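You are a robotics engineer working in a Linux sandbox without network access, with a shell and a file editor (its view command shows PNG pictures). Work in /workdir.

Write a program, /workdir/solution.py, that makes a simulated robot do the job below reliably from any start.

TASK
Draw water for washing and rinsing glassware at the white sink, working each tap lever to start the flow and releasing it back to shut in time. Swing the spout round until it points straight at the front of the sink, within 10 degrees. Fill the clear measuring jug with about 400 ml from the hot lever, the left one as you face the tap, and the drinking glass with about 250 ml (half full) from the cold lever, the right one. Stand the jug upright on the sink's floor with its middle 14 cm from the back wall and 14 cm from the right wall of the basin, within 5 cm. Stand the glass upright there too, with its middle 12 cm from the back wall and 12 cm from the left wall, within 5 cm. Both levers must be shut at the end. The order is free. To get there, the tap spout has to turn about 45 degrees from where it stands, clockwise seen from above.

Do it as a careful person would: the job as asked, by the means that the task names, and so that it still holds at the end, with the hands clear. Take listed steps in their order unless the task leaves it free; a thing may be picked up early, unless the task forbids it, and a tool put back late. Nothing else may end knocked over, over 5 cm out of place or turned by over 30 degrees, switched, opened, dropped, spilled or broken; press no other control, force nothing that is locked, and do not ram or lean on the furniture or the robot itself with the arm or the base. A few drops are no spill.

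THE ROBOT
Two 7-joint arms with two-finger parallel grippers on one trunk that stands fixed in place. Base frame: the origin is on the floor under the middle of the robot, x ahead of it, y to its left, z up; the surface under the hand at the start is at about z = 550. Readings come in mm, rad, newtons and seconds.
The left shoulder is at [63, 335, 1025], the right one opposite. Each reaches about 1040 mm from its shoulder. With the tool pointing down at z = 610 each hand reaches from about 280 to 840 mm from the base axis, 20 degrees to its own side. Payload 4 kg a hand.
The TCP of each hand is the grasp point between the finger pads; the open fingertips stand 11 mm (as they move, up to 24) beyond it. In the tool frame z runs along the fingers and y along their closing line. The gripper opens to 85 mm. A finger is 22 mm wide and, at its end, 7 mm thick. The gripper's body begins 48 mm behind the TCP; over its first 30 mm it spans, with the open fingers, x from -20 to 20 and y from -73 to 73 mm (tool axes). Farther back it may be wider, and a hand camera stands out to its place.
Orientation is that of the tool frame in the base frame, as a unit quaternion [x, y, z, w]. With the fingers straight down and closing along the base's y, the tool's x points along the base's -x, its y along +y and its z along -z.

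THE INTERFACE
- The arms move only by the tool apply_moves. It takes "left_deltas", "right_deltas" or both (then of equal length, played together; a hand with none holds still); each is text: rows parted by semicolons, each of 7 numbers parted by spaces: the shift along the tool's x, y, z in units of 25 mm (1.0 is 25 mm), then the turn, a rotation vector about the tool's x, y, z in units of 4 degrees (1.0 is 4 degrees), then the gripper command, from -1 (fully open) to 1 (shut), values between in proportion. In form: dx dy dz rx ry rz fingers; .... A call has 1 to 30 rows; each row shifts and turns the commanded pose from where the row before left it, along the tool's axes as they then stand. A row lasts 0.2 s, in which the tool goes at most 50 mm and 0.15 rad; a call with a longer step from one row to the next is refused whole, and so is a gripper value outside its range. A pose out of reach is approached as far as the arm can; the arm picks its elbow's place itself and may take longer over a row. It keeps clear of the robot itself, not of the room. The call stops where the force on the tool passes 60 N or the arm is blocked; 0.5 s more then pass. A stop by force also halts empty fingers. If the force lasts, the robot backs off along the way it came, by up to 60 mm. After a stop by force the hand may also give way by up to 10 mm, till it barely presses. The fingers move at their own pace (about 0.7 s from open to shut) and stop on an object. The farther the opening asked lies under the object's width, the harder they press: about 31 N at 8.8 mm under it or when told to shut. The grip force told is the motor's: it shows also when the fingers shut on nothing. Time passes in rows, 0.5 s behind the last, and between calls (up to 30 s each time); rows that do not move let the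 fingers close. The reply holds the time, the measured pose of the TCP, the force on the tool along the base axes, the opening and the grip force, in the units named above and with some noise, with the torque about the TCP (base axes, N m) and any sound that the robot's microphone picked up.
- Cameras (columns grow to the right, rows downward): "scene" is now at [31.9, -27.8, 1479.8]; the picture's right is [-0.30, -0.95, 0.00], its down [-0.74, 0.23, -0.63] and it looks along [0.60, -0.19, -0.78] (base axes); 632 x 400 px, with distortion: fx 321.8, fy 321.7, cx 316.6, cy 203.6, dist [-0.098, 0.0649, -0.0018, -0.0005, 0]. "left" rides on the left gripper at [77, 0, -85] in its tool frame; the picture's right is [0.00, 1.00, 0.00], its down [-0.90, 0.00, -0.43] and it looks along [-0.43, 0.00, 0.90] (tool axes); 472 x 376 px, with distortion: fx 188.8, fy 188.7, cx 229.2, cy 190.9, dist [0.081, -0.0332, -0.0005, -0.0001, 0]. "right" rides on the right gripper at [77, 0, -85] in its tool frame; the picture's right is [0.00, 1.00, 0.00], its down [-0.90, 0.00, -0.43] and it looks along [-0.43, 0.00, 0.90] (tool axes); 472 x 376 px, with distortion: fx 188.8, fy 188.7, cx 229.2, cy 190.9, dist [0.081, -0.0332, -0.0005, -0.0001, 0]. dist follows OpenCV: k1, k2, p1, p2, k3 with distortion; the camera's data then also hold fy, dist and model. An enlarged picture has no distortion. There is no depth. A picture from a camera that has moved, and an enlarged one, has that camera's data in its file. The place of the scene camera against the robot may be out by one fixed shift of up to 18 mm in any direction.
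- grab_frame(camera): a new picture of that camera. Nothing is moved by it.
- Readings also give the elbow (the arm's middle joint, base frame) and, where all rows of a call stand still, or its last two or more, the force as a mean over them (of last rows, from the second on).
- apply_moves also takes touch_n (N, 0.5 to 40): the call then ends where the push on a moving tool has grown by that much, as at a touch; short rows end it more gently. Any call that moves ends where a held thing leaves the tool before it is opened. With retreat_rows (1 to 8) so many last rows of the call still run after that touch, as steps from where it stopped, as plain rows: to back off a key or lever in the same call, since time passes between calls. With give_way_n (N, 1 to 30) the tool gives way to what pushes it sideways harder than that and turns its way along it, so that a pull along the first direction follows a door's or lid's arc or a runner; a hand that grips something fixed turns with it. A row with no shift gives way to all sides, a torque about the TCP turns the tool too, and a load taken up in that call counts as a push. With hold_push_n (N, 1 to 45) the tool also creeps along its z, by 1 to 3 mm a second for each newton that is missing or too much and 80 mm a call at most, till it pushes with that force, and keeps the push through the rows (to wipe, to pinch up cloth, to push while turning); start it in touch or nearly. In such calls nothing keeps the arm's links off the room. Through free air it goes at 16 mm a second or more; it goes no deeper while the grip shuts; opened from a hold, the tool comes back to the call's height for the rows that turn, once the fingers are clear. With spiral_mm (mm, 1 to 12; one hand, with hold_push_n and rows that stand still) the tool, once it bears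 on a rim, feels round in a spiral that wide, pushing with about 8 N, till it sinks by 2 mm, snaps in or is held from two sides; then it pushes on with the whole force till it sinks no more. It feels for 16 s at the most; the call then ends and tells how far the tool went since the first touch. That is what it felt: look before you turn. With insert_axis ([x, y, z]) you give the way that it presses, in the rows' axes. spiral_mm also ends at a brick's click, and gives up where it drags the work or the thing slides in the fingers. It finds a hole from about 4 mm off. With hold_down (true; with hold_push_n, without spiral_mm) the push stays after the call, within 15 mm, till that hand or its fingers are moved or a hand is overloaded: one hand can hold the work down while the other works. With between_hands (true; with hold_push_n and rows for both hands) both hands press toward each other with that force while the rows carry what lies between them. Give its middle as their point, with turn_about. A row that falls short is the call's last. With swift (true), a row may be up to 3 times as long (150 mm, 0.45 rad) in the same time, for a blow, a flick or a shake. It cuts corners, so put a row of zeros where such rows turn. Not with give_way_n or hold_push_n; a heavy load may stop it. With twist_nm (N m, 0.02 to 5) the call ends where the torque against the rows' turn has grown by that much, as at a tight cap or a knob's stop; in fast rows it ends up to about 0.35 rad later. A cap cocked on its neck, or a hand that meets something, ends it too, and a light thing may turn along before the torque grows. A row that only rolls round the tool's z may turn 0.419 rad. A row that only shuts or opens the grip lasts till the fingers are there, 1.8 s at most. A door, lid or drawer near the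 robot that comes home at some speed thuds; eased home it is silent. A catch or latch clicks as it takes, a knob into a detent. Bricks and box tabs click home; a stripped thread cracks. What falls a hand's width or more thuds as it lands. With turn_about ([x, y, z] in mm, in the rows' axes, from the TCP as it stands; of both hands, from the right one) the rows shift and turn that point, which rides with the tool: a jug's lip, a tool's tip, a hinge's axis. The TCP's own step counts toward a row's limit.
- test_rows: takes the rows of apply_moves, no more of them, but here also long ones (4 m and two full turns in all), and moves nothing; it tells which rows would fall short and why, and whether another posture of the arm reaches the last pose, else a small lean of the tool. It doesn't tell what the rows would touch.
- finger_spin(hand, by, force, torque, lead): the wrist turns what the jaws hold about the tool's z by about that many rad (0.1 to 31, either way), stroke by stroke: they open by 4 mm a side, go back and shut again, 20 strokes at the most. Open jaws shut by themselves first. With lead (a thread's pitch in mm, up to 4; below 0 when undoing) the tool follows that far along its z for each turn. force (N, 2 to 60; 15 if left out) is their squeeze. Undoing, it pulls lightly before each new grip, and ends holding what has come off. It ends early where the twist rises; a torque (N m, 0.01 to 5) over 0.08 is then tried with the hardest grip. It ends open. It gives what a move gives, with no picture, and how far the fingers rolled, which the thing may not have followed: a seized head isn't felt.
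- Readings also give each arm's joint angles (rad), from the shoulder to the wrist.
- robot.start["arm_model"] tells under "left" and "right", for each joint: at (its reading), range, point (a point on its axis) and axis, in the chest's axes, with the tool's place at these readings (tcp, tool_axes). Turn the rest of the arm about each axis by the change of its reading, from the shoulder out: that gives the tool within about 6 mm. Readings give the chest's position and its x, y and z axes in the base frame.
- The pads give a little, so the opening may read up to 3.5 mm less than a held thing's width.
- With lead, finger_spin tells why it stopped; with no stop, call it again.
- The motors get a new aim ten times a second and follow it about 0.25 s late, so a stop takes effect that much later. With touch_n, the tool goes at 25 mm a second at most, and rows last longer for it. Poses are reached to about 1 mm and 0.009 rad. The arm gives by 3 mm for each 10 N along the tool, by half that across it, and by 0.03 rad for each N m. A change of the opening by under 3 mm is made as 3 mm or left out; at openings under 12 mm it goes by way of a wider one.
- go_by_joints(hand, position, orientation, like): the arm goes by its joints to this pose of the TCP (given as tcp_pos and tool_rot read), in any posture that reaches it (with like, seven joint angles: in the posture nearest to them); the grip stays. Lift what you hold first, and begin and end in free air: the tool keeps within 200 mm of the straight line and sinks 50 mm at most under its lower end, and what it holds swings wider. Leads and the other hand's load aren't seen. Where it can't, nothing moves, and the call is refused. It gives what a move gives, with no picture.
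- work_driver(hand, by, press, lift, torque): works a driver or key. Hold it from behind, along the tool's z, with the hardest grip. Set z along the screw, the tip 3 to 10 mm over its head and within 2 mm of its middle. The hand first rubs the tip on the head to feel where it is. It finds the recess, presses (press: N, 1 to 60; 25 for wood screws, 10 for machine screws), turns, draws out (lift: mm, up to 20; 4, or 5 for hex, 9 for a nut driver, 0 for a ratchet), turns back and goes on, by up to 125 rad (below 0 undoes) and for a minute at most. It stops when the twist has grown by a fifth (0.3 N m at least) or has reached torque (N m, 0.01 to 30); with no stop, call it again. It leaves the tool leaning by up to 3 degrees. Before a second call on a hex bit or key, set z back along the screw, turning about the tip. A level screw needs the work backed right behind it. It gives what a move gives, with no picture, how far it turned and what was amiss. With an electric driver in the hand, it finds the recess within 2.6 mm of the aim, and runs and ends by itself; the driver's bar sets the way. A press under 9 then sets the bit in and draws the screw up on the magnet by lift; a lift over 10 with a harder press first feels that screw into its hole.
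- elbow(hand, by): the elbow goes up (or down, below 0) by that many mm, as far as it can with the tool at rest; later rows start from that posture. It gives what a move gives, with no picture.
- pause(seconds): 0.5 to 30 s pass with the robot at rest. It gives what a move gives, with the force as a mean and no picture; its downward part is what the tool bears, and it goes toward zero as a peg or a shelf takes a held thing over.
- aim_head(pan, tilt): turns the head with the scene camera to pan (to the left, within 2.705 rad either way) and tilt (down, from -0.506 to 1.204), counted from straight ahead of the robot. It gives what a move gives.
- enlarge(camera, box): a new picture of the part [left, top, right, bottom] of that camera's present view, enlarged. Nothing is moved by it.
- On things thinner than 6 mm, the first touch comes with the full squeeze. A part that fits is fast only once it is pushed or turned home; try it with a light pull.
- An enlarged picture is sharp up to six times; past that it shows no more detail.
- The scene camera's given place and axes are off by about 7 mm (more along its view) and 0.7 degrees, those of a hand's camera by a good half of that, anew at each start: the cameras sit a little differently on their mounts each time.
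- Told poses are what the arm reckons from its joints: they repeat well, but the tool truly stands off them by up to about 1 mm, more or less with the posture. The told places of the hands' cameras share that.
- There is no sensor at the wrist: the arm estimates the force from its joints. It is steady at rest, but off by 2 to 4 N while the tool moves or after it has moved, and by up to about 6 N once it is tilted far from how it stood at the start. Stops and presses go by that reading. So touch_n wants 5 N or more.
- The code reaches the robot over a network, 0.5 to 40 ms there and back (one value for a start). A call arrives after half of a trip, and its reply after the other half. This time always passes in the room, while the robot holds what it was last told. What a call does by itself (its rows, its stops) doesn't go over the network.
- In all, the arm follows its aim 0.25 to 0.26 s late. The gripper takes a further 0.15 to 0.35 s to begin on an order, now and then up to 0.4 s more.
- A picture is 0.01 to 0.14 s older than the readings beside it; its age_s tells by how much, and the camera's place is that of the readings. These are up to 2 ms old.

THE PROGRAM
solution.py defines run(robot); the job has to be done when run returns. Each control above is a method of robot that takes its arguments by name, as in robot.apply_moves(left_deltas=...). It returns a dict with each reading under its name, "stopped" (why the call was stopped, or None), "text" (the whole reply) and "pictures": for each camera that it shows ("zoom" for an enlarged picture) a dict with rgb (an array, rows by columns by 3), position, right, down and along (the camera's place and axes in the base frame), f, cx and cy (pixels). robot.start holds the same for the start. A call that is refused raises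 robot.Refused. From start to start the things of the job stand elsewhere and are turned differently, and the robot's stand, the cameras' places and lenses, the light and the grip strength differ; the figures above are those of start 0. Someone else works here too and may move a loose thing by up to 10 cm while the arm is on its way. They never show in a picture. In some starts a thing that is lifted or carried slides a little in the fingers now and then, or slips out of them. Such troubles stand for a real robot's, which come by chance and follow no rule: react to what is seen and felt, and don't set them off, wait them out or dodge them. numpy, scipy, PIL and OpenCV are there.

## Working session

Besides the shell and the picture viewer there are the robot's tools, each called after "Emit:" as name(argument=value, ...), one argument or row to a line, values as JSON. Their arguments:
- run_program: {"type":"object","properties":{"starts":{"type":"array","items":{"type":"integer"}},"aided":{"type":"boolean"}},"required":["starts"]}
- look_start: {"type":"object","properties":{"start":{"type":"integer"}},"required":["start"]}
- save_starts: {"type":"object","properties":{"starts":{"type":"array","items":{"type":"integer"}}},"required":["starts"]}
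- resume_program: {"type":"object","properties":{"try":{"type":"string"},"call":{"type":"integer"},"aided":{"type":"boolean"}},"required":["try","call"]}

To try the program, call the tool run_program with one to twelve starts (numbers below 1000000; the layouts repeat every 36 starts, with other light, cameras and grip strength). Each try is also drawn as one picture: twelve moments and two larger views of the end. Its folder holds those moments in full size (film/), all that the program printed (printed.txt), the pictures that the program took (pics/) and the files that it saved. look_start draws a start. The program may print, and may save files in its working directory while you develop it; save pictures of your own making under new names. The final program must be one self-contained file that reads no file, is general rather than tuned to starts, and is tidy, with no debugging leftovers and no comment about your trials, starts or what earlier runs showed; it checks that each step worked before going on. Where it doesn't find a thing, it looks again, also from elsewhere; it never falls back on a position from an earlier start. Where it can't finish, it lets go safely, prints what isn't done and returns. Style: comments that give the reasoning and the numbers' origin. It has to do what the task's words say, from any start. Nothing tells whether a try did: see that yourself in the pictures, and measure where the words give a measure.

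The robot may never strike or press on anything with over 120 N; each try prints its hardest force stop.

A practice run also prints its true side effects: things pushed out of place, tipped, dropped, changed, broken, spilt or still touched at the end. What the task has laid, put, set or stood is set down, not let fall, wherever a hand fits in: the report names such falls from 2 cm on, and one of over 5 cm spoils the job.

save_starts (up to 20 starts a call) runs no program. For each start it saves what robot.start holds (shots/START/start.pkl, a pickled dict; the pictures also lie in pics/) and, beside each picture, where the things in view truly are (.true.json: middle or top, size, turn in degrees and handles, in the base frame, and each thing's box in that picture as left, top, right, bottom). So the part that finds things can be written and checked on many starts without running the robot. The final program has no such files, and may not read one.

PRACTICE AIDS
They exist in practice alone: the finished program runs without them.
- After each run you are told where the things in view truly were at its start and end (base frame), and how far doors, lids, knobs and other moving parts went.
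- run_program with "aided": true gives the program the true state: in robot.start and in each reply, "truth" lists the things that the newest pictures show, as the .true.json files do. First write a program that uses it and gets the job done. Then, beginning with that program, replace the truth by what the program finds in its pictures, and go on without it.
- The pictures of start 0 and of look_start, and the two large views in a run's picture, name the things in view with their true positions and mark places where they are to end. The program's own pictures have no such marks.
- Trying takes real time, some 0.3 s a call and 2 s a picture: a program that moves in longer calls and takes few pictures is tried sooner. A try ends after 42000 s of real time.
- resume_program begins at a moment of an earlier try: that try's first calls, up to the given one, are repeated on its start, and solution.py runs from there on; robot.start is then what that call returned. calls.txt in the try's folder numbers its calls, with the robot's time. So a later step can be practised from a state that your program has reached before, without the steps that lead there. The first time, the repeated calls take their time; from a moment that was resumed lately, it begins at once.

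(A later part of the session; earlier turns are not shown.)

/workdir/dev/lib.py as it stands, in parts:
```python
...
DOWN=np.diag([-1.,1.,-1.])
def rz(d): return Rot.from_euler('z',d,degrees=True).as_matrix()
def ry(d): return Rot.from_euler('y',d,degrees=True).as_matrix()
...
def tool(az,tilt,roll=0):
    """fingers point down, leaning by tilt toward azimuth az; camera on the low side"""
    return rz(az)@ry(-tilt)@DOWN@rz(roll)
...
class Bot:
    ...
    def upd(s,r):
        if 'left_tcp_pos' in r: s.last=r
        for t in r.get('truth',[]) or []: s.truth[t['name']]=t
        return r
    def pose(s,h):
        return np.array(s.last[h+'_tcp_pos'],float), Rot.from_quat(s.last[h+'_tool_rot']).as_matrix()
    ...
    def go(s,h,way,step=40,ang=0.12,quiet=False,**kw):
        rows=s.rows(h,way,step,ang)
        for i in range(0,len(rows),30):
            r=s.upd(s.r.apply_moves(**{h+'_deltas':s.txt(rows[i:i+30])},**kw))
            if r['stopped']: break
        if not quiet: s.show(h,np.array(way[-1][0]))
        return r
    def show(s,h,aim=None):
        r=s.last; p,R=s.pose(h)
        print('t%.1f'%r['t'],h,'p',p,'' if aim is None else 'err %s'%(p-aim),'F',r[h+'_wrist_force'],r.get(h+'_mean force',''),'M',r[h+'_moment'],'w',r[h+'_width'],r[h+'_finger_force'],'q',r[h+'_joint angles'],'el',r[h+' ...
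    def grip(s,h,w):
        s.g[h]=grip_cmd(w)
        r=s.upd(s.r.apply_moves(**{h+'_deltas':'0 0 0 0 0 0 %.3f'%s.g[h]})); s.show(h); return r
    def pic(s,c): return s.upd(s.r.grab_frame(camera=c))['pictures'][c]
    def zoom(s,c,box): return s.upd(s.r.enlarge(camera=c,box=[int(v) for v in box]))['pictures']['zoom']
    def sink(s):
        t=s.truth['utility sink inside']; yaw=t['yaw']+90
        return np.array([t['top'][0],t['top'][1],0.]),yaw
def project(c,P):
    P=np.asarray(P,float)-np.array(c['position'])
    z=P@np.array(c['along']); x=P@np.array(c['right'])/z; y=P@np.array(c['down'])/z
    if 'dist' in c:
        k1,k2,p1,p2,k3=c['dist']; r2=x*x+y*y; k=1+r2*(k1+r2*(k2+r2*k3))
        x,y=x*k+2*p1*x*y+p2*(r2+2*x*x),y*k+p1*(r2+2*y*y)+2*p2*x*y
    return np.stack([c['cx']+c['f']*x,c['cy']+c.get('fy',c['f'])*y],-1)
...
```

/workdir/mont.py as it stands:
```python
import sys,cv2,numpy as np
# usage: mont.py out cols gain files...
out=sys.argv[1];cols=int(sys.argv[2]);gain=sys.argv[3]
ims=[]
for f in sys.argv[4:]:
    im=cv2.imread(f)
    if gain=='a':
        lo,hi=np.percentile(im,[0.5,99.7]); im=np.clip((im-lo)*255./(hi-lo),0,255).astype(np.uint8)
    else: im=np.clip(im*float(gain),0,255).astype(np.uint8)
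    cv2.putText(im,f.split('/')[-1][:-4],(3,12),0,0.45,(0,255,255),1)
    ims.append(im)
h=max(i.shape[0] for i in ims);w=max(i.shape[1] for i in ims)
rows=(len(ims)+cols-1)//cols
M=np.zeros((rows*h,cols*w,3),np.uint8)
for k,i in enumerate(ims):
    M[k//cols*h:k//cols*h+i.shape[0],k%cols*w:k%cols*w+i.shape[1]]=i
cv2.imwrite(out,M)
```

View /tmp/m.png

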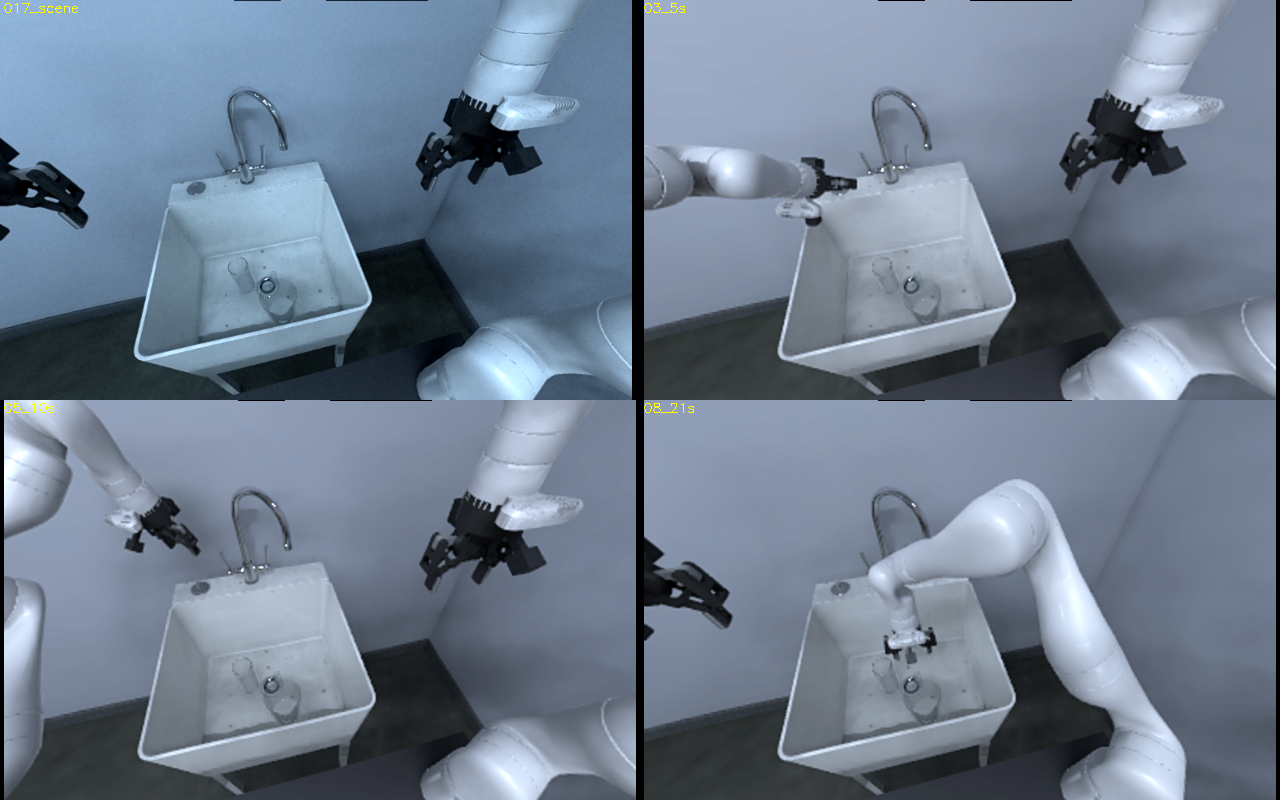

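```bash
cd /workdir; cat >> dev/lib.py <<'E'

def skew(a): return np.array([[0,-a[2],a[1]],[a[2],0,-a[0]],[-a[1],a[0],0]])
class Kin:
    def __init__(s,start,h):
        m=start['arm_model'][h]; C=np.array(start['chest axes']).T; o=np.array(start['chest position'])
        s.at=np.array(m['at']); s.lo,s.hi=np.array(m['range']).T
        s.pt=np.array(m['point'])@C.T+o; ax=np.array(m['axis'])@C.T; s.ax=ax/np.linalg.norm(ax,axis=1,keepdims=True)
        s.tcp=C@np.array(m['tcp'])+o; s.R=Rot.from_matrix(C@np.array(m['tool_axes']).T).as_matrix()
        s.K=np.array([skew(a) for a in s.ax])
    def fk(s,q):
        q=np.atleast_2d(q); n=len(q); R=np.tile(np.eye(3),(n,1,1)); t=np.zeros((n,3)); P=np.zeros((n,7,3)); A=np.zeros((n,7,3))
        for i in range(7):
            P[:,i]=R@s.pt[i]+t; A[:,i]=R@s.ax[i]
            a=(q[:,i]-s.at[i])[:,None,None]
            R=R@(np.eye(3)+np.sin(a)*s.K[i]+(1-np.cos(a))*(s.K[i]@s.K[i])); t=P[:,i]-R@s.pt[i]
        return R@s.tcp+t,R@s.R,P,A
    def ik(s,q,p,Q,it=40,margin=0.02):
        q=np.atleast_2d(q).copy()
        for k in range(it+1):
            t,R,P,A=s.fk(q)
            e=np.c_[(p-t)/300,Rot.from_matrix(Q@R.transpose(0,2,1)).as_rotvec()]
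            if k==it: break
            J=np.concatenate([np.cross(A,t[:,None]-P)/300,A],2).transpose(0,2,1)
            dq=(J.transpose(0,2,1)@np.linalg.solve(J@J.transpose(0,2,1)+1e-3*np.eye(6),e[...,None]))[...,0]
            dq*=np.minimum(1,0.5/(np.abs(dq).max(1,keepdims=True)+1e-9))
            q=np.clip(q+dq,s.lo+margin,s.hi-margin)
        return q,np.linalg.norm(e,axis=1)<0.004
    def all(s,p,Q,n=200):
        q=np.random.default_rng(0).uniform(s.lo,s.hi,(n,7)); q,ok=s.ik(q,p,Q,60); return q[ok]
def joints(b,h,p,R,like=None):
    kw={} if like is None else dict(like=[float(v) for v in like])
    r=b.upd(b.r.go_by_joints(hand=h,position=[float(v) for v in p],orientation=[float(v) for v in Rot.from_matrix(R).as_quat()],**kw)); b.show(h,np.array(p)); return r
def best(b,K,h,p,R):
    q=K.all(p,R); cur=np.array(b.last[h+'_joint angles'])
    el=K.fk(q)[2][:,3]
    cost=np.linalg.norm(q-cur,axis=1)-el[:,2]/100-3*np.minimum(np.minimum(q-K.lo,K.hi-q).min(1),0.5)
    return q[np.argmin(cost)]
E
cat > solution.py <<'E'
import sys; sys.path.insert(0,'/workdir/dev')
from lib import *
def run(robot):
    b=Bot(robot); O,yaw=b.sink(); S=rz(yaw)
    W=lambda u,v,z:O+S@np.array([u,v,z])
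    K={h:Kin(robot.start,h) for h in('left','right')}
    b.go('right',[([300,-330,1200],DOWN)])
    R=S@tool(-25,55,180); g=W(302,73,975)
    pre=g-R[:,2]*90
    joints(b,'left',pre,R,best(b,K['left'],'left',pre,R))
    b.grip('left',40)
    b.pic('left'); print(b.truth)
    b.go('left',[(g,R)],step=20)
    b.pic('left')
    b.grip('left',0)
    print(b.truth)
    ax=W(302,64,905)
    def at(a):
        T=S@ry(-a)@S.T
        return ax+T@(g-ax),T@R
    for a in (5,10,15,20,30,40):
        r=b.go('left',[at(a)],step=8)
        c=b.pic('scene'); uv=project(c,W(150,0,820))
        b.zoom('scene',[uv[0]-150,uv[1]-95,uv[0]+150,uv[1]+95])
        print(a,b.truth.get('hot tap'))
    print(r['text'])
    b.grip('left',40)
    r=b.upd(robot.pause(seconds=1)); b.show('left'); b.pic('left');print(b.truth.get('hot tap'))
    p,Q=b.pose('left')
    b.go('left',[(p-Q[:,2]*50,Q)],step=10)
    b.pic('left');print(b.truth.get('hot tap'))
    r=b.upd(robot.pause(seconds=2)); b.pic('left');print(b.truth.get('hot tap')); print(r['text'])
E
```

```text
(no output)
```

Emit:
run_program(
  starts=[2],
  aided=true,
)

```text
start 2: the program ran to its end; ended at 27 s after 32 calls; force stops 0; side effects: none; picture: runs/005_start2/film.png
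truly, at the start (base frame, mm): tap spout middle [740.0, -5.0, 1130.0], turned to 45.0 degrees (shut 0.0, open 60.0); measuring jug middle [427.0, 9.0, 622.0], turned 4.0 degrees; utility sink inside top [493.0, 50.0, 550.0], turned -90.0 degrees; drinking glass middle [546.0, 130.0, 624.0], turned 4.0 degrees
truly, at the end (base frame, mm): tap spout middle [740.0, -5.0, 1130.0], turned to 45.0 degrees (shut 0.0, open 60.0); measuring jug middle [427.0, 9.0, 622.0], turned 4.0 degrees; utility sink inside top [493.0, 50.0, 550.0], turned -90.0 degrees; drinking glass middle [546.0, 130.0, 624.0], turned 4.0 degrees; hot tap middle [782.0, 114.0, 926.0], turned to 40.5 degrees (shut 0.0, open 85.0); plug middle [792.0, 234.0, 873.0], turned -90.0 degrees; cold tap middle [795.0, -14.0, 931.0], turned to 0.0 degrees (shut 0.0, open 85.0)
truly, parts that move: tap spout turns from 0 (shut) to 60 (open) degrees: 45 at the start, 45 to 45 on the way, 45 at the end; hot tap turns from 0 (shut) to 85 (open) degrees: 0 at the start, 0 to 40.5 on the way, 40.5 at the end; cold tap turns from 0 (shut) to 85 (open) degrees: 0 at the start, 0 to 0 on the way, 0 at the end
)
right_tcp_pos: [300.7, -329.3, 1199.7]
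right_tool_rot: [-0.001, 1.0, -0.001, 0.001]
right_wrist_force: [-1.0, 1.9, -1.1]
right_moment: [-0.36, -0.1, -0.11]
right_width: 85.2
right_finger_force: 0.0
right_joint angles: [0.37, -0.175, 0.281, 1.515, 0.051, 1.792, 3.06]
right_elbow: [-5.0, -361.1, 1438.8]
left joints allow a turn about the tool's z of: [0.175, -6.283]
chest position: [-0.0, 0.0, 1024.9]
chest axes: [[1.0, 0.0, 0.0], [0.0, 1.0, 0.0002], [0.0, -0.0002, 1.0]]
head pan, tilt: [-0.232, 0.805]
t21.8 left p [752.6 122.5 960.7]  F [-1.3, -1.4, -0.7] [-0.93, -1.98, -0.41] M [-0.12, 0.03, 0.22] w 40.0 0.1 q [0.534, 0.96, 0.417, 1.976, -3.061, 1.302, 3.058] el [361.0, 159.0, 1264.2]  
t23.3 left p [752.6 122.7 960.7]  F [-1.4, -1.3, -0.5] [-1.4, -1.41, -0.44] M [-0.13, 0.05, 0.2] w 40.0 0.1 q [0.534, 0.96, 0.417, 1.976, -3.061, 1.302, 3.058] el [361.0, 159.0, 1264.2]  
{'name': 'hot tap', 'centre': [782.0, 114.0, 926.0], 'handles': [[753.0, 122.0, 960.0]], 'moves': 'turns', 'axis': [0.0, -1.0, 0.0], 'pivot': [795.0, 91.0, 910.0], 'now': 40.5, 'shut_open': [0.0, 85.0]}
t24.8 left p [705.7 144.9 963.2] err [0.02 5.08 0.21] F [0.0, -3.3, -2.0]  M [-0.03, -0.06, 0.42] w 40.0 0.0 q [0.564, 0.949, 0.471, 2.147, -3.063, 1.459, 3.03] el [354.1, 152.0, 1267.9]  
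{'name': 'hot tap', 'centre': [782.0, 114.0, 926.0], 'handles': [[753.0, 122.0, 960.0]], 'moves': 'turns', 'axis': [0.0, -1.0, 0.0], 'pivot': [795.0, 91.0, 910.0], 'now': 40.5, 'shut_open': [0.0, 85.0]}
{'name': 'hot tap', 'centre': [782.0, 114.0, 926.0], 'handles': [[753.0, 122.0, 960.0]], 'moves': 'turns', 'axis': [0.0, -1.0, 0.0], 'pivot': [795.0, 91.0, 910.0], 'now': 40.5, 'shut_open': [0.0, 85.0]}
t: 27.3
left_tcp_pos: [705.9, 145.0, 962.8]
left_tool_rot: [0.686, -0.218, 0.693, 0.024]
left_wrist_force: [-0.1, -3.2, -1.8]
left_mean force: [-0.12, -3.26, -1.82]
left_moment: [-0.04, -0.01, 0.42]
left_width: 40.0
left_finger_force: 0.0
left_joint angles: [0.562, 0.949, 0.471, 2.145, -3.065, 1.459, 3.03]
left_elbow: [354.1, 152.0, 1267.0]
right_tcp_pos: [300.7, -329.1, 1199.7]
right_tool_rot: [-0.001, 1.0, -0.001, 0.001]
right_wrist_force: [-0.5, 2.0, -1.3]
right_mean force: [-0.62, 1.89, -1.34]
right_moment: [-0.38, 0.0, -0.13]
right_width: 85.2
right_finger_force: 0.0
right_joint angles: [0.37, -0.175, 0.279, 1.515, 0.051, 1.792, 3.06]
right_elbow: [-3.9, -361.0, 1438.8]
chest position: [-0.0, 0.2, 1024.9]
chest axes: [[1.0, 0.0, 0.0], [0.0, 1.0, 0.0], [0.0, 0.0, 1.0]]
head pan, tilt: [-0.232, 0.805]
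```

```bash
cd /workdir; grep -E "^t[0-9]|^[0-9]+ |sound|hear" runs/005_start2/printed.txt | cut -c1-260;  grep -n -B3 -A3 -i -E "sound|hear|micro" runs/005_start2/printed.txt | head -30; python3 mont.py /tmp/m.png 3 a $(ls runs/005_start2/pics/*.png | grep -v 000_ | grep -v scene)
```

```text
t2.7 right p [ 300.1 -329.3 1199.9] err [ 0.1  0.7 -0.1] F [-0.7, 0.1, -1.1]  M [-0.15, -0.09, -0.1] w 85.2 0.0 q [0.372, -0.176, 0.279, 1.517, 0.051, 1.792, 3.058] el [-5.0, -361.0, 1439.0]  
t8.4 left p [ 728.2  154.8 1026.3] err [ 0.02  0.64 -0.32] F [-1.7, -2.2, -0.6]  M [0.12, -0.12, 0.14] w 85.2 0.0 q [0.433, 0.501, 0.41, 1.761, -1.726, 0.417, 1.789] el [247.9, 250.0, 1392.9]  
t9.9 left p [ 728.1  154.1 1026.6]  F [-1.5, -1.9, -1.0] [-1.46, -1.99, -0.91] M [-0.01, -0.17, 0.06] w 40.5 0.1 q [0.435, 0.499, 0.41, 1.761, -1.728, 0.415, 1.787] el [247.2, 249.0, 1393.1]  
t11.7 left p [795.  122.8 974.8] err [ 0.  -0.2 -0.2] F [-1.4, -0.8, -1.0]  M [-0.07, -0.03, -0.08] w 40.5 0.0 q [0.431, 0.712, 0.389, 1.56, -1.799, 0.401, 1.784] el [313.9, 220.0, 1341.9]  
t13.5 left p [794.3 122.3 974.9]  F [-3.4, -1.6, -0.3] [-1.81, -0.5, -0.8] M [-0.7, 0.24, -0.22] w 15.6 28.8 q [0.417, 0.712, 0.382, 1.557, -1.782, 0.421, 1.759] el [316.2, 223.1, 1342.0]  
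t14.5 left p [788.8 122.3 974.8] err [-0.1  -0.7   0.07] F [-2.3, -2.6, -1.0]  M [-0.96, 0.14, -0.2] w 15.1 30.3 q [0.527, 0.733, 0.522, 1.667, -2.196, 0.517, 2.133] el [309.0, 193.1, 1334.8]  
5 {'name': 'hot tap', 'centre': [793.0, 114.0, 931.0], 'handles': [[789.0, 122.0, 975.0]], 'moves': 'turns', 'axis': [0.0, -1.0, 0.0], 'pivot': [795.0, 91.0, 910.0], 'now': 5.4, 'shut_open': [0.0, 85.0]}
t15.3 left p [783.9 122.5 974.3] err [ 1.06 -0.5   0.36] F [-0.7, -4.1, -2.0]  M [-0.86, 0.12, -0.22] w 15.6 30.3 q [0.63, 0.782, 0.672, 1.744, -2.396, 0.663, 2.271] el [306.0, 158.9, 1320.9]  
10 {'name': 'hot tap', 'centre': [792.0, 114.0, 930.0], 'handles': [[784.0, 122.0, 974.0]], 'moves': 'turns', 'axis': [0.0, -1.0, 0.0], 'pivot': [795.0, 91.0, 910.0], 'now': 9.8, 'shut_open': [0.0, 85.0]}
t16.0 left p [778.  122.3 973.2] err [ 1.12 -0.7   0.59] F [0.9, -4.1, -1.4]  M [-1.2, -0.08, -0.1] w 15.6 29.5 q [0.717, 0.852, 0.801, 1.819, -2.56, 0.822, 2.358] el [306.1, 125.1, 1298.0]  
15 {'name': 'hot tap', 'centre': [790.0, 114.0, 930.0], 'handles': [[778.0, 122.0, 973.0]], 'moves': 'turns', 'axis': [0.0, -1.0, 0.0], 'pivot': [795.0, 91.0, 910.0], 'now': 15.3, 'shut_open': [0.0, 85.0]}
t16.7 left p [771.2 122.3 971. ] err [ 0.14 -0.7   0.22] F [2.1, -7.3, -0.3]  M [-0.95, 0.0, -0.06] w 16.0 28.8 q [0.759, 0.911, 0.845, 1.881, -2.716, 0.949, 2.461] el [308.0, 105.0, 1279.3]  
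20 {'name': 'hot tap', 'centre': [787.0, 114.0, 929.0], 'handles': [[771.0, 122.0, 971.0]], 'moves': 'turns', 'axis': [0.0, -1.0, 0.0], 'pivot': [795.0, 91.0, 910.0], 'now': 21.6, 'shut_open': [0.0, 85.0]}
t17.7 left p [759.9 122.1 965.5] err [-0.1  -0.9  -0.12] F [1.7, -7.6, -0.6]  M [-0.97, 0.07, -0.36] w 16.3 28.1 q [0.798, 1.049, 0.867, 1.962, -2.979, 1.206, 2.588] el [322.0, 73.1, 1231.0]  
30 {'name': 'hot tap', 'centre': [784.0, 114.0, 928.0], 'handles': [[760.0, 122.0, 965.0]], 'moves': 'turns', 'axis': [0.0, -1.0, 0.0], 'pivot': [795.0, 91.0, 910.0], 'now': 32.8, 'shut_open': [0.0, 85.0]}
t19.3 left p [753.5 121.8 960.6] err [ 3.5  -1.2   1.98] F [-0.7, -9.7, -0.9]  M [-0.7, 0.12, -0.21] w 15.1 28.5 q [0.518, 0.963, 0.412, 1.969, -3.037, 1.314, 3.042] el [364.1, 163.0, 1262.8]  
40 {'name': 'hot tap', 'centre': [782.0, 114.0, 926.0], 'handles': [[753.0, 122.0, 960.0]], 'moves': 'turns', 'axis': [0.0, -1.0, 0.0], 'pivot': [795.0, 91.0, 910.0], 'now': 40.4, 'shut_open': [0.0, 85.0]}
t21.8 left p [752.6 122.5 960.7]  F [-1.3, -1.4, -0.7] [-0.93, -1.98, -0.41] M [-0.12, 0.03, 0.22] w 40.0 0.1 q [0.534, 0.96, 0.417, 1.976, -3.061, 1.302, 3.058] el [361.0, 159.0, 1264.2]  
t23.3 left p [752.6 122.7 960.7]  F [-1.4, -1.3, -0.5] [-1.4, -1.41, -0.44] M [-0.13, 0.05, 0.2] w 40.0 0.1 q [0.534, 0.96, 0.417, 1.976, -3.061, 1.302, 3.058] el [361.0, 159.0, 1264.2]  
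t24.8 left p [705.7 144.9 963.2] err [0.02 5.08 0.21] F [0.0, -3.3, -2.0]  M [-0.03, -0.06, 0.42] w 40.0 0.0 q [0.564, 0.949, 0.471, 2.147, -3.063, 1.459, 3.03] el [354.1, 152.0, 1267.9]  
```

View /tmp/m.png

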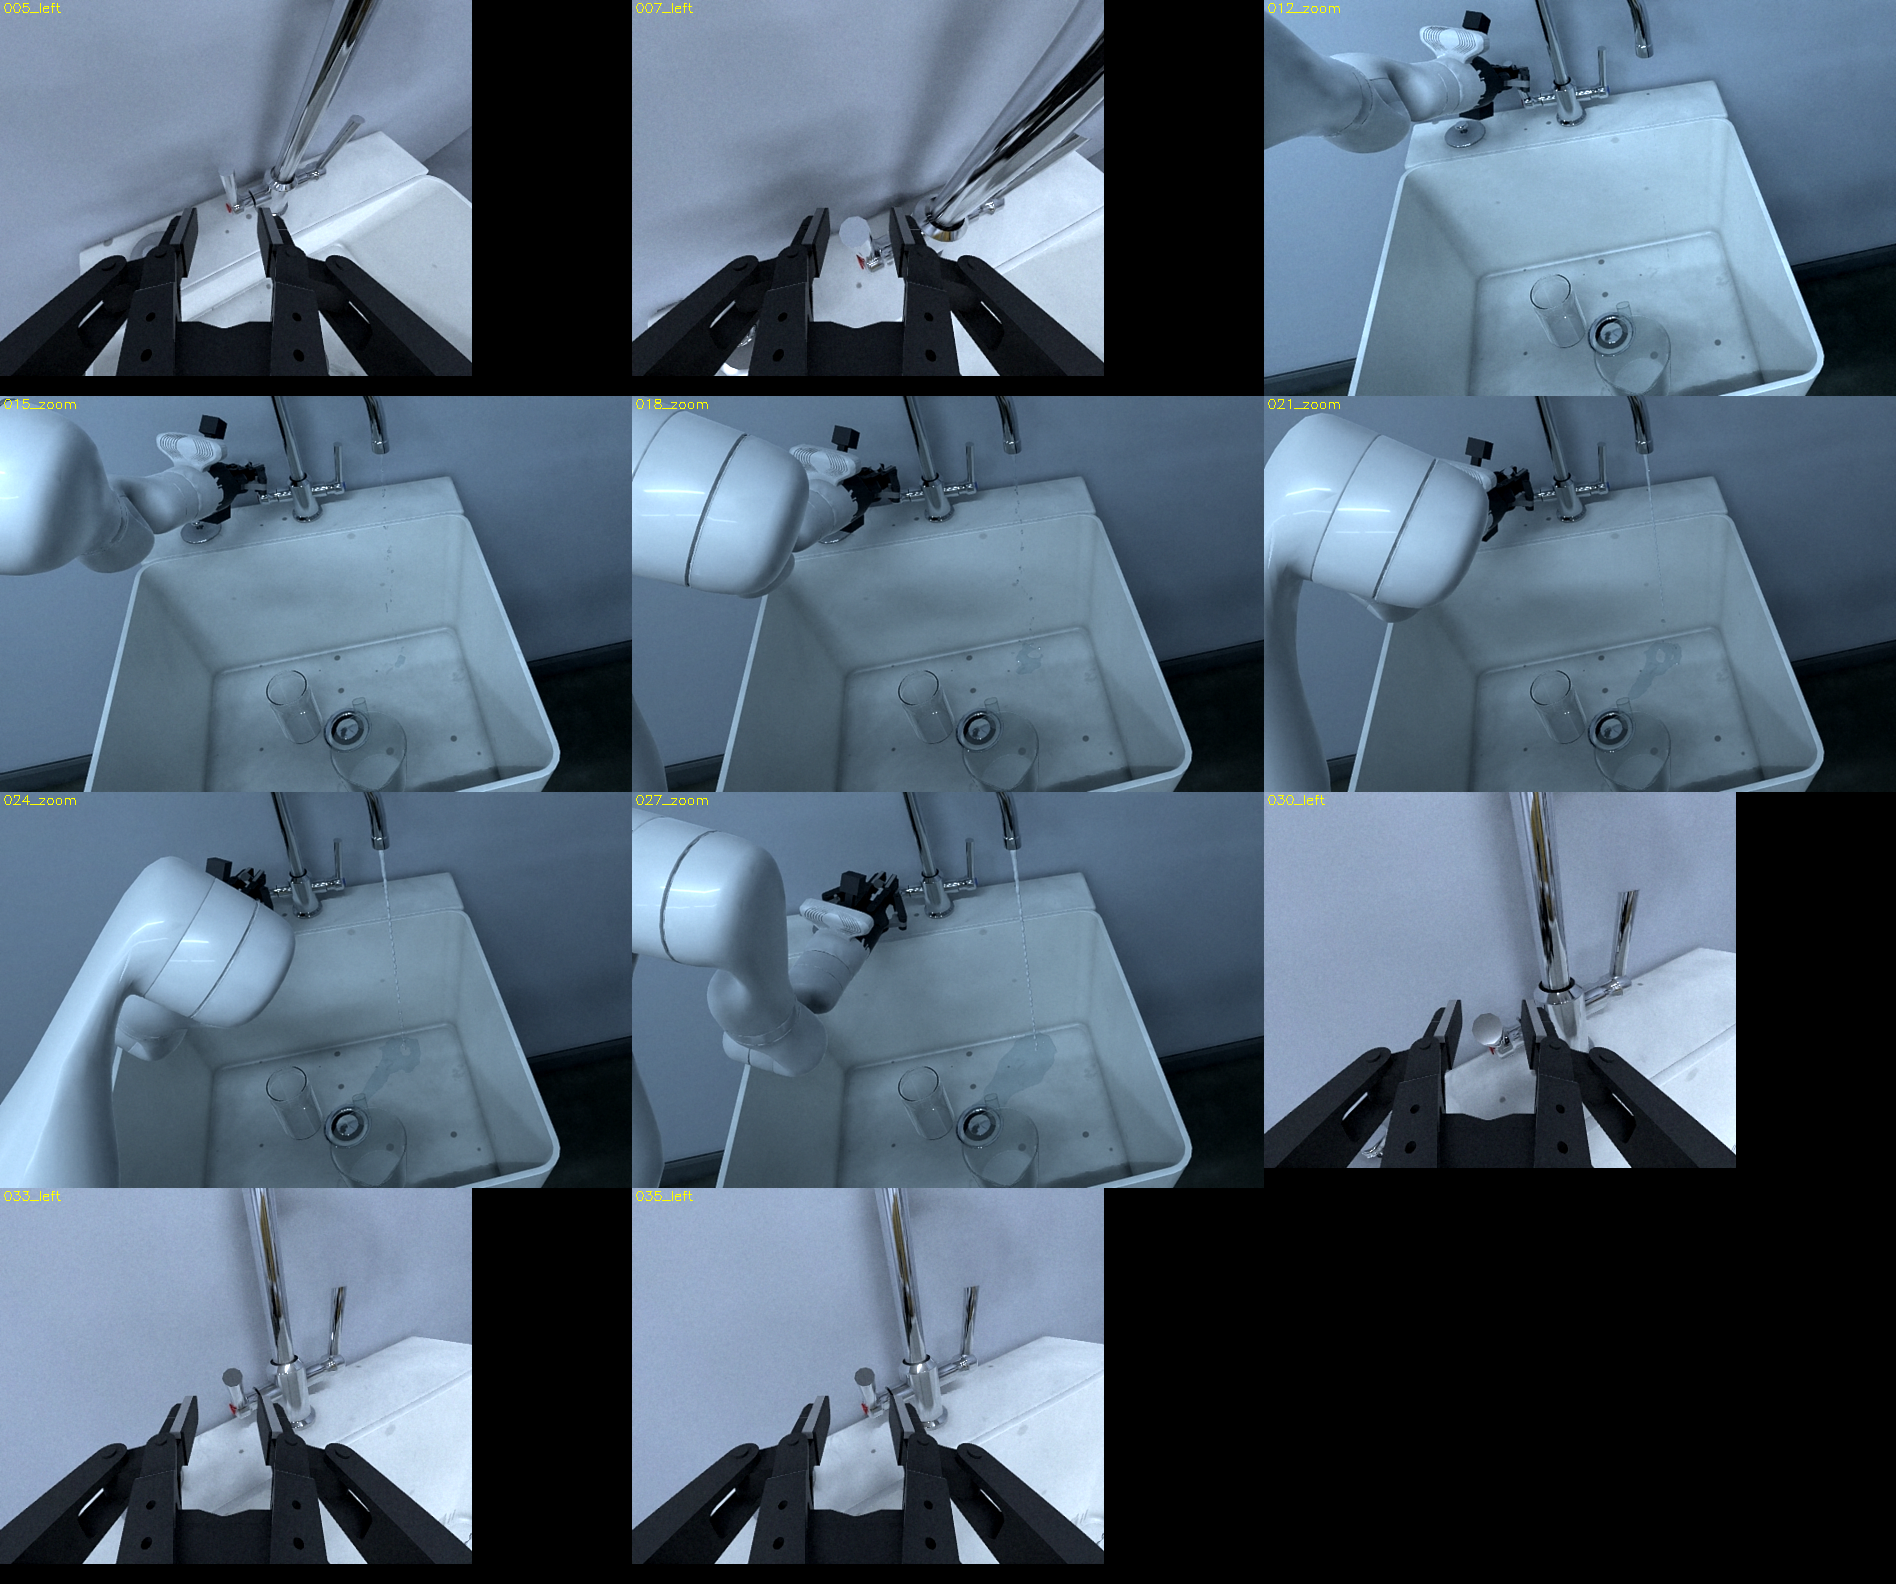

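```bash
cd /workdir; cat >> dev/lib.py <<'E'
def across(zdir,rod,up=1):
    z=np.array(zdir,float); z/=np.linalg.norm(z); y=np.cross(z,rod)*up; y/=np.linalg.norm(y); return np.c_[np.cross(y,z),y,z]
E
cat > solution.py <<'E'
import sys; sys.path.insert(0,'/workdir/dev')
from lib import *
def run(robot):
    b=Bot(robot); O,yaw=b.sink(); S=rz(yaw)
    W=lambda u,v,z:O+S@np.array([u,v,z])
    K={h:Kin(robot.start,h) for h in('left','right')}
    b.go('left',[([330,300,1200],DOWN)])
    # spout
    def sp(a,back=0):
        R=S@rz(a)@tool(0,70,180)
        return W(302,0,1095)+S@rz(a)@np.array([-190,0,0])-R[:,2]*back,R
    joints(b,'right',*sp(45,100),best(b,K['right'],'right',*sp(45,100)))
    b.pic('right')
    b.go('right',[sp(45)],step=20); b.pic('right'); b.grip('right',0)
    for a in (35,20,5,0,-4,0):
        b.go('right',[sp(a)],step=10,ang=0.05); 
        if a<1: b.pic('right'); print(a,b.truth['tap spout'])
    b.grip('right',85); b.go('right',[sp(0,100)],step=20)
    # cold lever
    R=S@across(tool(25,50)[:,2],[0,-0.13,1]); g=W(302,-72,975); pre=g-R[:,2]*90
    b.go('right',[(W(-50,-230,1150),None)])
    joints(b,'right',pre,R,best(b,K['right'],'right',pre,R))
    b.grip('right',40)
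    # glass
    G=np.array(b.truth['drinking glass']['centre']); G[2]=676
    Rg=S@tool(-30,40); pg=G-Rg[:,2]*120+[0,0,60]
    joints(b,'left',pg+[0,0,150],Rg,best(b,K['left'],'left',pg,Rg))
    b.go('left',[(pg,Rg),(G-Rg[:,2]*80,Rg)]); b.pic('left')
    b.go('left',[(G,Rg)],step=15); b.pic('left')
    b.upd(robot.pause(seconds=1)); b.show('left')
    b.grip('left',0)
    b.go('left',[(G+[0,0,15],Rg)],step=8)
    b.upd(robot.pause(seconds=1)); b.show('left')
    b.go('left',[(W(106,4,691),Rg)],step=12)
    b.go('right',[(g,R)],step=20); b.pic('right'); b.grip('right',0)
    def weigh(n,t=1):
        for i in range(n):
            r=b.upd(robot.pause(seconds=t)); print('%.1f'%r['t'],r['left_mean force'],r['left_moment'],r['left_tcp_pos'])
    weigh(6)
    ax=W(302,-64,910)
    def at(a):
        T=S@ry(-a)@S.T
        return ax+T@(g-ax),T@R
    b.go('right',[at(20)],step=8); b.show('left')
    weigh(6); b.pic('left'); print(b.truth['cold tap'],b.truth['drinking glass'])
    c=b.pic('scene'); uv=project(c,W(110,0,700)); b.zoom('scene',[uv[0]-60,uv[1]-40,uv[0]+60,uv[1]+40])
    b.go('right',[at(0)],step=8)
    weigh(6); b.pic('left'); print(b.truth['cold tap'],b.truth['drinking glass'])
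    b.zoom('scene',[uv[0]-60,uv[1]-40,uv[0]+60,uv[1]+40])
E
```

```text
(no output)
```

Emit:
run_program(
  starts=[2],
  aided=true,
)

```text
start 2: the program ran to its end; ended at 86 s after 58 calls; force stops 0; side effects: shelf glass is still touched; sink tap cold is still touched; picture: runs/006_start2/film.png
truly, at the start (base frame, mm): tap spout middle [740.0, -5.0, 1130.0], turned to 45.0 degrees (shut 0.0, open 60.0); measuring jug middle [427.0, 9.0, 622.0], turned 4.0 degrees; utility sink inside top [493.0, 50.0, 550.0], turned -90.0 degrees; drinking glass middle [546.0, 130.0, 624.0], turned 4.0 degrees
truly, at the end (base frame, mm): tap spout middle [717.0, 51.0, 1130.0], turned to -0.9 degrees (shut 0.0, open 60.0); measuring jug middle [427.0, 9.0, 622.0], turned 4.0 degrees; utility sink inside top [493.0, 50.0, 550.0], turned -90.0 degrees; drinking glass middle [601.0, 53.0, 638.0], turned 4.0 degrees; cold tap middle [794.0, -14.0, 931.0], turned to 3.2 degrees (shut 0.0, open 85.0); hot tap middle [795.0, 114.0, 931.0], turned to 0.0 degrees (shut 0.0, open 85.0); plug middle [792.0, 234.0, 873.0], turned -90.0 degrees
truly, parts that move: tap spout turns from 0 (shut) to 60 (open) degrees: 45 at the start, -4 to 45.1 on the way, -0.9 at the end; cold tap turns from 0 (shut) to 85 (open) degrees: 0 at the start, 0 to 17.9 on the way, 3.2 at the end; hot tap turns from 0 (shut) to 85 (open) degrees: 0 at the start, 0 to 0 on the way, 0 at the end
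2] el [287.0, -84.1, 1279.9]  
57.6 [-1.43, 0.05, -3.21] [-0.29, -0.36, -0.01] [599.8, 53.5, 691.2]
59.1 [-1.46, 0.06, -3.23] [-0.31, -0.38, -0.01] [599.8, 53.5, 691.2]
60.6 [-1.44, 0.08, -3.23] [-0.32, -0.38, -0.02] [599.8, 53.5, 691.2]
62.1 [-1.42, 0.1, -3.23] [-0.33, -0.4, -0.05] [599.9, 53.5, 691.2]
63.6 [-1.43, 0.11, -3.22] [-0.3, -0.4, -0.01] [599.8, 53.5, 691.2]
65.1 [-1.42, 0.09, -3.22] [-0.29, -0.39, -0.01] [599.8, 53.5, 691.2]
t66.7 right p [775.4 -22.9 972. ] err [ 2.63 -0.9   0.92] F [9.8, 0.9, 0.2]  M [-0.26, 0.02, -0.6] w 12.8 29.6 q [1.094, 1.121, 1.225, 1.723, -2.573, 0.764, 1.731] el [243.0, 4.0, 1203.0]  
t66.7 left p [599.9  53.5 690.9]  F [-1.5, 0.0, -3.3]  M [-0.3, -0.39, 0.01] w 68.3 29.7 q [0.707, 1.068, 0.365, 1.972, 0.405, -0.639, 2.597] el [344.9, 94.0, 1225.1]  
68.2 [-1.4, 0.08, -3.42] [-0.29, -0.38, 0.0] [600.0, 53.5, 691.0]
69.8 [-1.41, 0.07, -3.55] [-0.32, -0.38, -0.03] [600.0, 53.5, 690.9]
71.3 [-1.41, 0.07, -3.7] [-0.3, -0.39, -0.01] [600.0, 53.5, 690.9]
72.8 [-1.39, 0.07, -3.93] [-0.29, -0.39, 0.01] [600.0, 53.5, 690.8]
74.3 [-1.4, 0.09, -4.07] [-0.3, -0.41, -0.01] [600.0, 53.5, 690.8]
75.8 [-1.39, 0.09, -4.22] [-0.33, -0.38, -0.03] [600.0, 53.5, 690.7]
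{'name': 'cold tap', 'centre': [789.0, -14.0, 930.0], 'handles': [[775.0, -22.0, 972.0]], 'moves': 'turns', 'axis': [0.0, -1.0, 0.0], 'pivot': [795.0, 9.0, 910.0], 'now': 17.9, 'shut_open': [0.0, 85.0]} {'name': 'drinking glass', 'centre': [601.0, 53.0, 638.0], 'size': [72.0, 70.0, 148.0], 'yaw': 4.0, 'tilt': 0, 'foot_top_z': [564.0, 712.0]}
t77.4 right p [792.1 -22.5 975. ] err [-2.9 -0.5  0. ] F [-0.3, -1.2, 2.9]  M [-0.96, 0.14, -0.34] w 12.8 29.8 q [0.888, 0.932, 1.026, 1.37, -1.573, 0.661, 0.935] el [282.1, -71.0, 1270.9]  
78.9 [-1.36, -0.03, -4.57] [-0.31, -0.41, -0.02] [599.9, 53.5, 690.9]
80.4 [-1.39, -0.06, -4.56] [-0.32, -0.38, 0.01] [599.9, 53.5, 690.8]
81.9 [-1.34, -0.07, -4.59] [-0.3, -0.41, 0.02] [599.9, 53.5, 690.8]
83.4 [-1.31, -0.08, -4.57] [-0.33, -0.37, -0.02] [599.9, 53.5, 690.8]
85.0 [-1.33, -0.09, -4.55] [-0.28, -0.39, -0.01] [599.9, 53.5, 690.8]
86.5 [-1.32, -0.08, -4.54] [-0.3, -0.36, -0.02] [599.9, 53.5, 690.8]
{'name': 'cold tap', 'centre': [794.0, -14.0, 931.0], 'handles': [[791.0, -22.0, 975.0]], 'moves': 'turns', 'axis': [0.0, -1.0, 0.0], 'pivot': [795.0, 9.0, 910.0], 'now': 3.2, 'shut_open': [0.0, 85.0]} {'name': 'drinking glass', 'centre': [601.0, 53.0, 638.0], 'size': [72.0, 70.0, 148.0], 'yaw': 4.0, 'tilt': 0, 'foot_top_z': [564.0, 712.0]}
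```

```bash
cd /workdir; grep -E "^t[0-9]|^-?[0-9]+ " runs/006_start2/printed.txt | cut -c1-230| head -32; python3 mont.py /tmp/m.png 3 a $(ls runs/006_start2/pics/*.png | grep -v 000_ | sed -n '1,2p;6,20p'|head -12)
```

```text
t1.9 left p [ 331.2  300.  1200. ] err [1.2 0.  0. ] F [-1.2, 0.4, 0.2]  M [-0.2, -0.22, -0.19] w 85.2 0.1 q [0.677, -0.11, 0.487, 1.457, 0.052, 1.782, 2.96] el [30.0, 362.0, 1443.1]  
t7.7 right p [ 593.9 -150.8 1129.3] err [-0.3 -0.   0.1] F [0.3, 3.3, 2.9]  M [-0.5, 0.65, -0.67] w 85.2 0.0 q [0.108, 0.211, 0.23, 2.063, -1.756, 0.876, 2.199] el [150.1, -326.1, 1436.0]  
t9.6 right p [ 661.2  -84.  1094.2] err [ 0.55  0.35 -0.8 ] F [-0.2, 2.8, 0.5]  M [-0.33, 0.3, -0.74] w 85.2 0.0 q [0.23, 0.403, 0.173, 1.915, -1.958, 0.759, 2.29] el [223.1, -298.0, 1411.0]  
t11.1 right p [ 660.7  -84.7 1094.6]  F [0.3, 4.8, -0.4] [0.26, 4.36, -0.08] M [-0.3, 0.01, -0.99] w 22.4 30.3 q [0.23, 0.398, 0.175, 1.911, -1.946, 0.75, 2.279] el [221.0, -298.0, 1412.0]  
t12.4 right p [ 639.9  -60.  1094.3] err [ 0.54 -1.02 -0.7 ] F [-1.0, 0.7, 1.8]  M [-0.35, 0.27, -0.88] w 22.4 30.2 q [0.478, 0.325, 0.225, 2.04, -2.449, 0.55, 2.576] el [182.9, -272.1, 1423.1]  
t14.1 right p [ 616.5  -14.9 1094.9] err [ 0.04  0.08 -0.1 ] F [0.4, -0.4, -0.5]  M [-0.4, 0.6, -0.82] w 22.4 30.1 q [1.351, 0.433, 0.951, 2.058, -3.042, 0.389, 2.691] el [107.0, -154.8, 1405.0]  
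t19.3 right p [ 606.3   32.2 1095.6] err [ 0.58 -1.24  0.6 ] F [0.5, 0.6, 2.2]  M [-0.3, 0.77, -0.82] w 22.4 30.1 q [1.719, 1.267, 1.881, 1.85, -1.686, 0.625, 0.522] el [14.2, 71.1, 1145.1]  
t20.2 right p [ 605.1   51.2 1095.5] err [0.1 1.2 0.5] F [2.9, -0.2, 1.6]  M [-0.13, 0.58, -0.6] w 22.4 29.4 q [1.724, 1.321, 1.899, 1.733, -1.408, 0.627, 0.15] el [11.0, 75.8, 1123.1]  
0 {'name': 'tap spout', 'centre': [717.0, 50.0, 1130.0], 'handles': [[605.0, 51.0, 1093.0]], 'moves': 'turns', 'axis': [0.0, 0.0, 1.0], 'pivot': [795.0, 50.0, 950.0], 'now': -0.4, 'shut_open': [0.0, 60.0]}
t21.1 right p [ 605.5   63.2 1095.4] err [ 0.04 -0.05  0.4 ] F [3.3, -0.3, 1.2]  M [0.0, 0.52, -0.5] w 22.4 29.4 q [1.703, 1.386, 1.953, 1.632, -1.26, 0.716, -0.089] el [18.9, 83.0, 1096.9]  
-4 {'name': 'tap spout', 'centre': [717.0, 55.0, 1130.0], 'handles': [[605.0, 63.0, 1093.0]], 'moves': 'turns', 'axis': [0.0, 0.0, 1.0], 'pivot': [795.0, 50.0, 950.0], 'now': -4.0, 'shut_open': [0.0, 60.0]}
t22.0 right p [ 604.8   52.4 1095.5] err [-0.2  2.4  0.5] F [4.5, 3.2, 2.1]  M [-0.03, 0.42, -0.38] w 22.4 29.9 q [1.733, 1.307, 1.876, 1.747, -1.429, 0.59, 0.188] el [7.1, 75.0, 1129.0]  
0 {'name': 'tap spout', 'centre': [717.0, 51.0, 1130.0], 'handles': [[605.0, 52.0, 1093.0]], 'moves': 'turns', 'axis': [0.0, 0.0, 1.0], 'pivot': [795.0, 50.0, 950.0], 'now': -0.7, 'shut_open': [0.0, 60.0]}
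t24.0 right p [ 604.7   52.  1096.2]  F [-0.8, 1.9, 1.9] [-0.62, 1.84, 1.66] M [-0.06, 0.4, -0.42] w 84.8 0.0 q [1.733, 1.309, 1.878, 1.744, -1.422, 0.592, 0.178] el [7.0, 74.9, 1127.8]  
t26.7 right p [ 509.8   48.3 1128.2] err [-1.23 -1.7  -1.  ] F [-0.3, 0.5, 1.0]  M [-0.1, 0.42, -0.26] w 84.8 0.1 q [1.719, 1.621, 2.459, 1.833, -1.532, 1.229, 0.134] el [14.0, 88.2, 998.9]  
t28.4 right p [ 441.7 -179.7 1150.6] err [-1.3  0.3  0.6] F [-0.9, 1.1, 2.4]  M [-0.09, 0.48, -0.36] w 84.8 0.1 q [1.702, 1.318, 2.724, 2.388, -1.497, 1.353, 0.99] el [24.1, 76.9, 1127.9]  
t33.5 right p [ 733.3  -50.9 1032.9] err [0.78 0.24 0.05] F [1.1, 2.3, 0.5]  M [-0.24, 0.38, -0.56] w 84.8 0.0 q [0.963, 0.714, 1.03, 1.566, -1.475, 0.634, 0.993] el [226.0, -105.1, 1339.1]  
t34.8 right p [ 732.7  -51.  1033. ]  F [1.4, 2.6, 1.8] [1.41, 2.62, 1.69] M [-0.34, 0.56, -0.55] w 40.0 0.0 q [0.965, 0.712, 1.028, 1.567, -1.477, 0.632, 0.993] el [225.8, -105.1, 1339.9]  
t41.1 left p [479.  168.6 978. ] err [-0.2   0.03  0.07] F [-0.7, -0.4, -1.3]  M [-0.17, -0.16, -0.07] w 85.2 0.0 q [-0.707, 0.229, -1.086, 2.267, 0.621, 0.098, 2.772] el [123.0, 395.0, 1436.1]  
t43.7 left p [502.3 154.6 736.8] err [ 0.83 -1.11 -0.48] F [-1.5, 0.6, -0.1]  M [-0.16, -0.21, 0.13] w 85.2 0.1 q [0.6, 0.951, 0.443, 2.409, 0.482, -0.976, 2.765] el [346.8, 140.0, 1266.9]  
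t45.4 left p [546.  130.8 676.6] err [0.  0.8 0.6] F [-1.5, 0.4, -0.6]  M [-0.15, -0.11, 0.01] w 85.2 0.1 q [0.613, 1.115, 0.403, 2.208, 0.422, -0.934, 2.716] el [374.2, 117.0, 1207.1]  
t47.0 left p [545.7 131.  676.8]  F [-1.4, 0.6, -0.5] [-1.5, 0.49, -0.51] M [-0.15, -0.12, -0.02] w 85.2 0.0 q [0.613, 1.115, 0.405, 2.208, 0.421, -0.934, 2.716] el [373.1, 117.2, 1207.9]  
t48.8 left p [545.7 131.1 676.6]  F [-1.0, 0.2, -0.5] [-1.23, 0.17, -0.48] M [-0.13, -0.09, -0.05] w 68.3 29.7 q [0.613, 1.117, 0.405, 2.208, 0.421, -0.935, 2.716] el [374.0, 117.1, 1207.0]  
t49.7 left p [545.4 130.3 691.2] err [-0.6  0.3  0.2] F [-0.5, -0.8, -4.0]  M [-0.17, -0.3, -0.13] w 68.3 29.5 q [0.616, 1.072, 0.41, 2.224, 0.438, -0.908, 2.707] el [365.9, 120.0, 1224.0]  
t51.2 left p [545.5 130.2 691. ]  F [-0.6, -0.7, -4.0] [-0.52, -0.68, -3.97] M [-0.17, -0.34, -0.12] w 68.3 29.8 q [0.616, 1.073, 0.41, 2.222, 0.438, -0.909, 2.707] el [366.2, 120.2, 1223.0]  
t53.3 left p [598.9  53.5 690.9] err [-0.1 -0.5 -0.1] F [-1.5, 0.6, -3.1]  M [-0.22, -0.39, -0.02] w 68.3 29.6 q [0.709, 1.068, 0.365, 1.974, 0.403, -0.639, 2.597] el [344.9, 94.0, 1225.1]  
t54.8 right p [795.1 -22.9 974.7] err [ 0.1 -0.9 -0.3] F [-0.9, 2.1, 1.9]  M [-0.16, 0.4, -0.58] w 40.0 0.1 q [0.845, 0.902, 0.935, 1.365, -1.545, 0.614, 0.948] el [287.0, -86.0, 1281.0]  
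t56.1 right p [795.6 -22.6 974.4]  F [1.0, 0.4, 1.0] [0.04, 1.13, 1.62] M [-0.21, 0.53, -0.44] w 12.8 29.6 q [0.848, 0.906, 0.939, 1.363, -1.538, 0.611, 0.942] el [287.0, -84.1, 1279.9]  
t66.7 right p [775.4 -22.9 972. ] err [ 2.63 -0.9   0.92] F [9.8, 0.9, 0.2]  M [-0.26, 0.02, -0.6] w 12.8 29.6 q [1.094, 1.121, 1.225, 1.723, -2.573, 0.764, 1.731] el [243.0, 4.0, 1203.0]  
t66.7 left p [599.9  53.5 690.9]  F [-1.5, 0.0, -3.3]  M [-0.3, -0.39, 0.01] w 68.3 29.7 q [0.707, 1.068, 0.365, 1.972, 0.405, -0.639, 2.597] el [344.9, 94.0, 1225.1]  
t77.4 right p [792.1 -22.5 975. ] err [-2.9 -0.5  0. ] F [-0.3, -1.2, 2.9]  M [-0.96, 0.14, -0.34] w 12.8 29.8 q [0.888, 0.932, 1.026, 1.37, -1.573, 0.661, 0.935] el [282.1, -71.0, 1270.9]  
```

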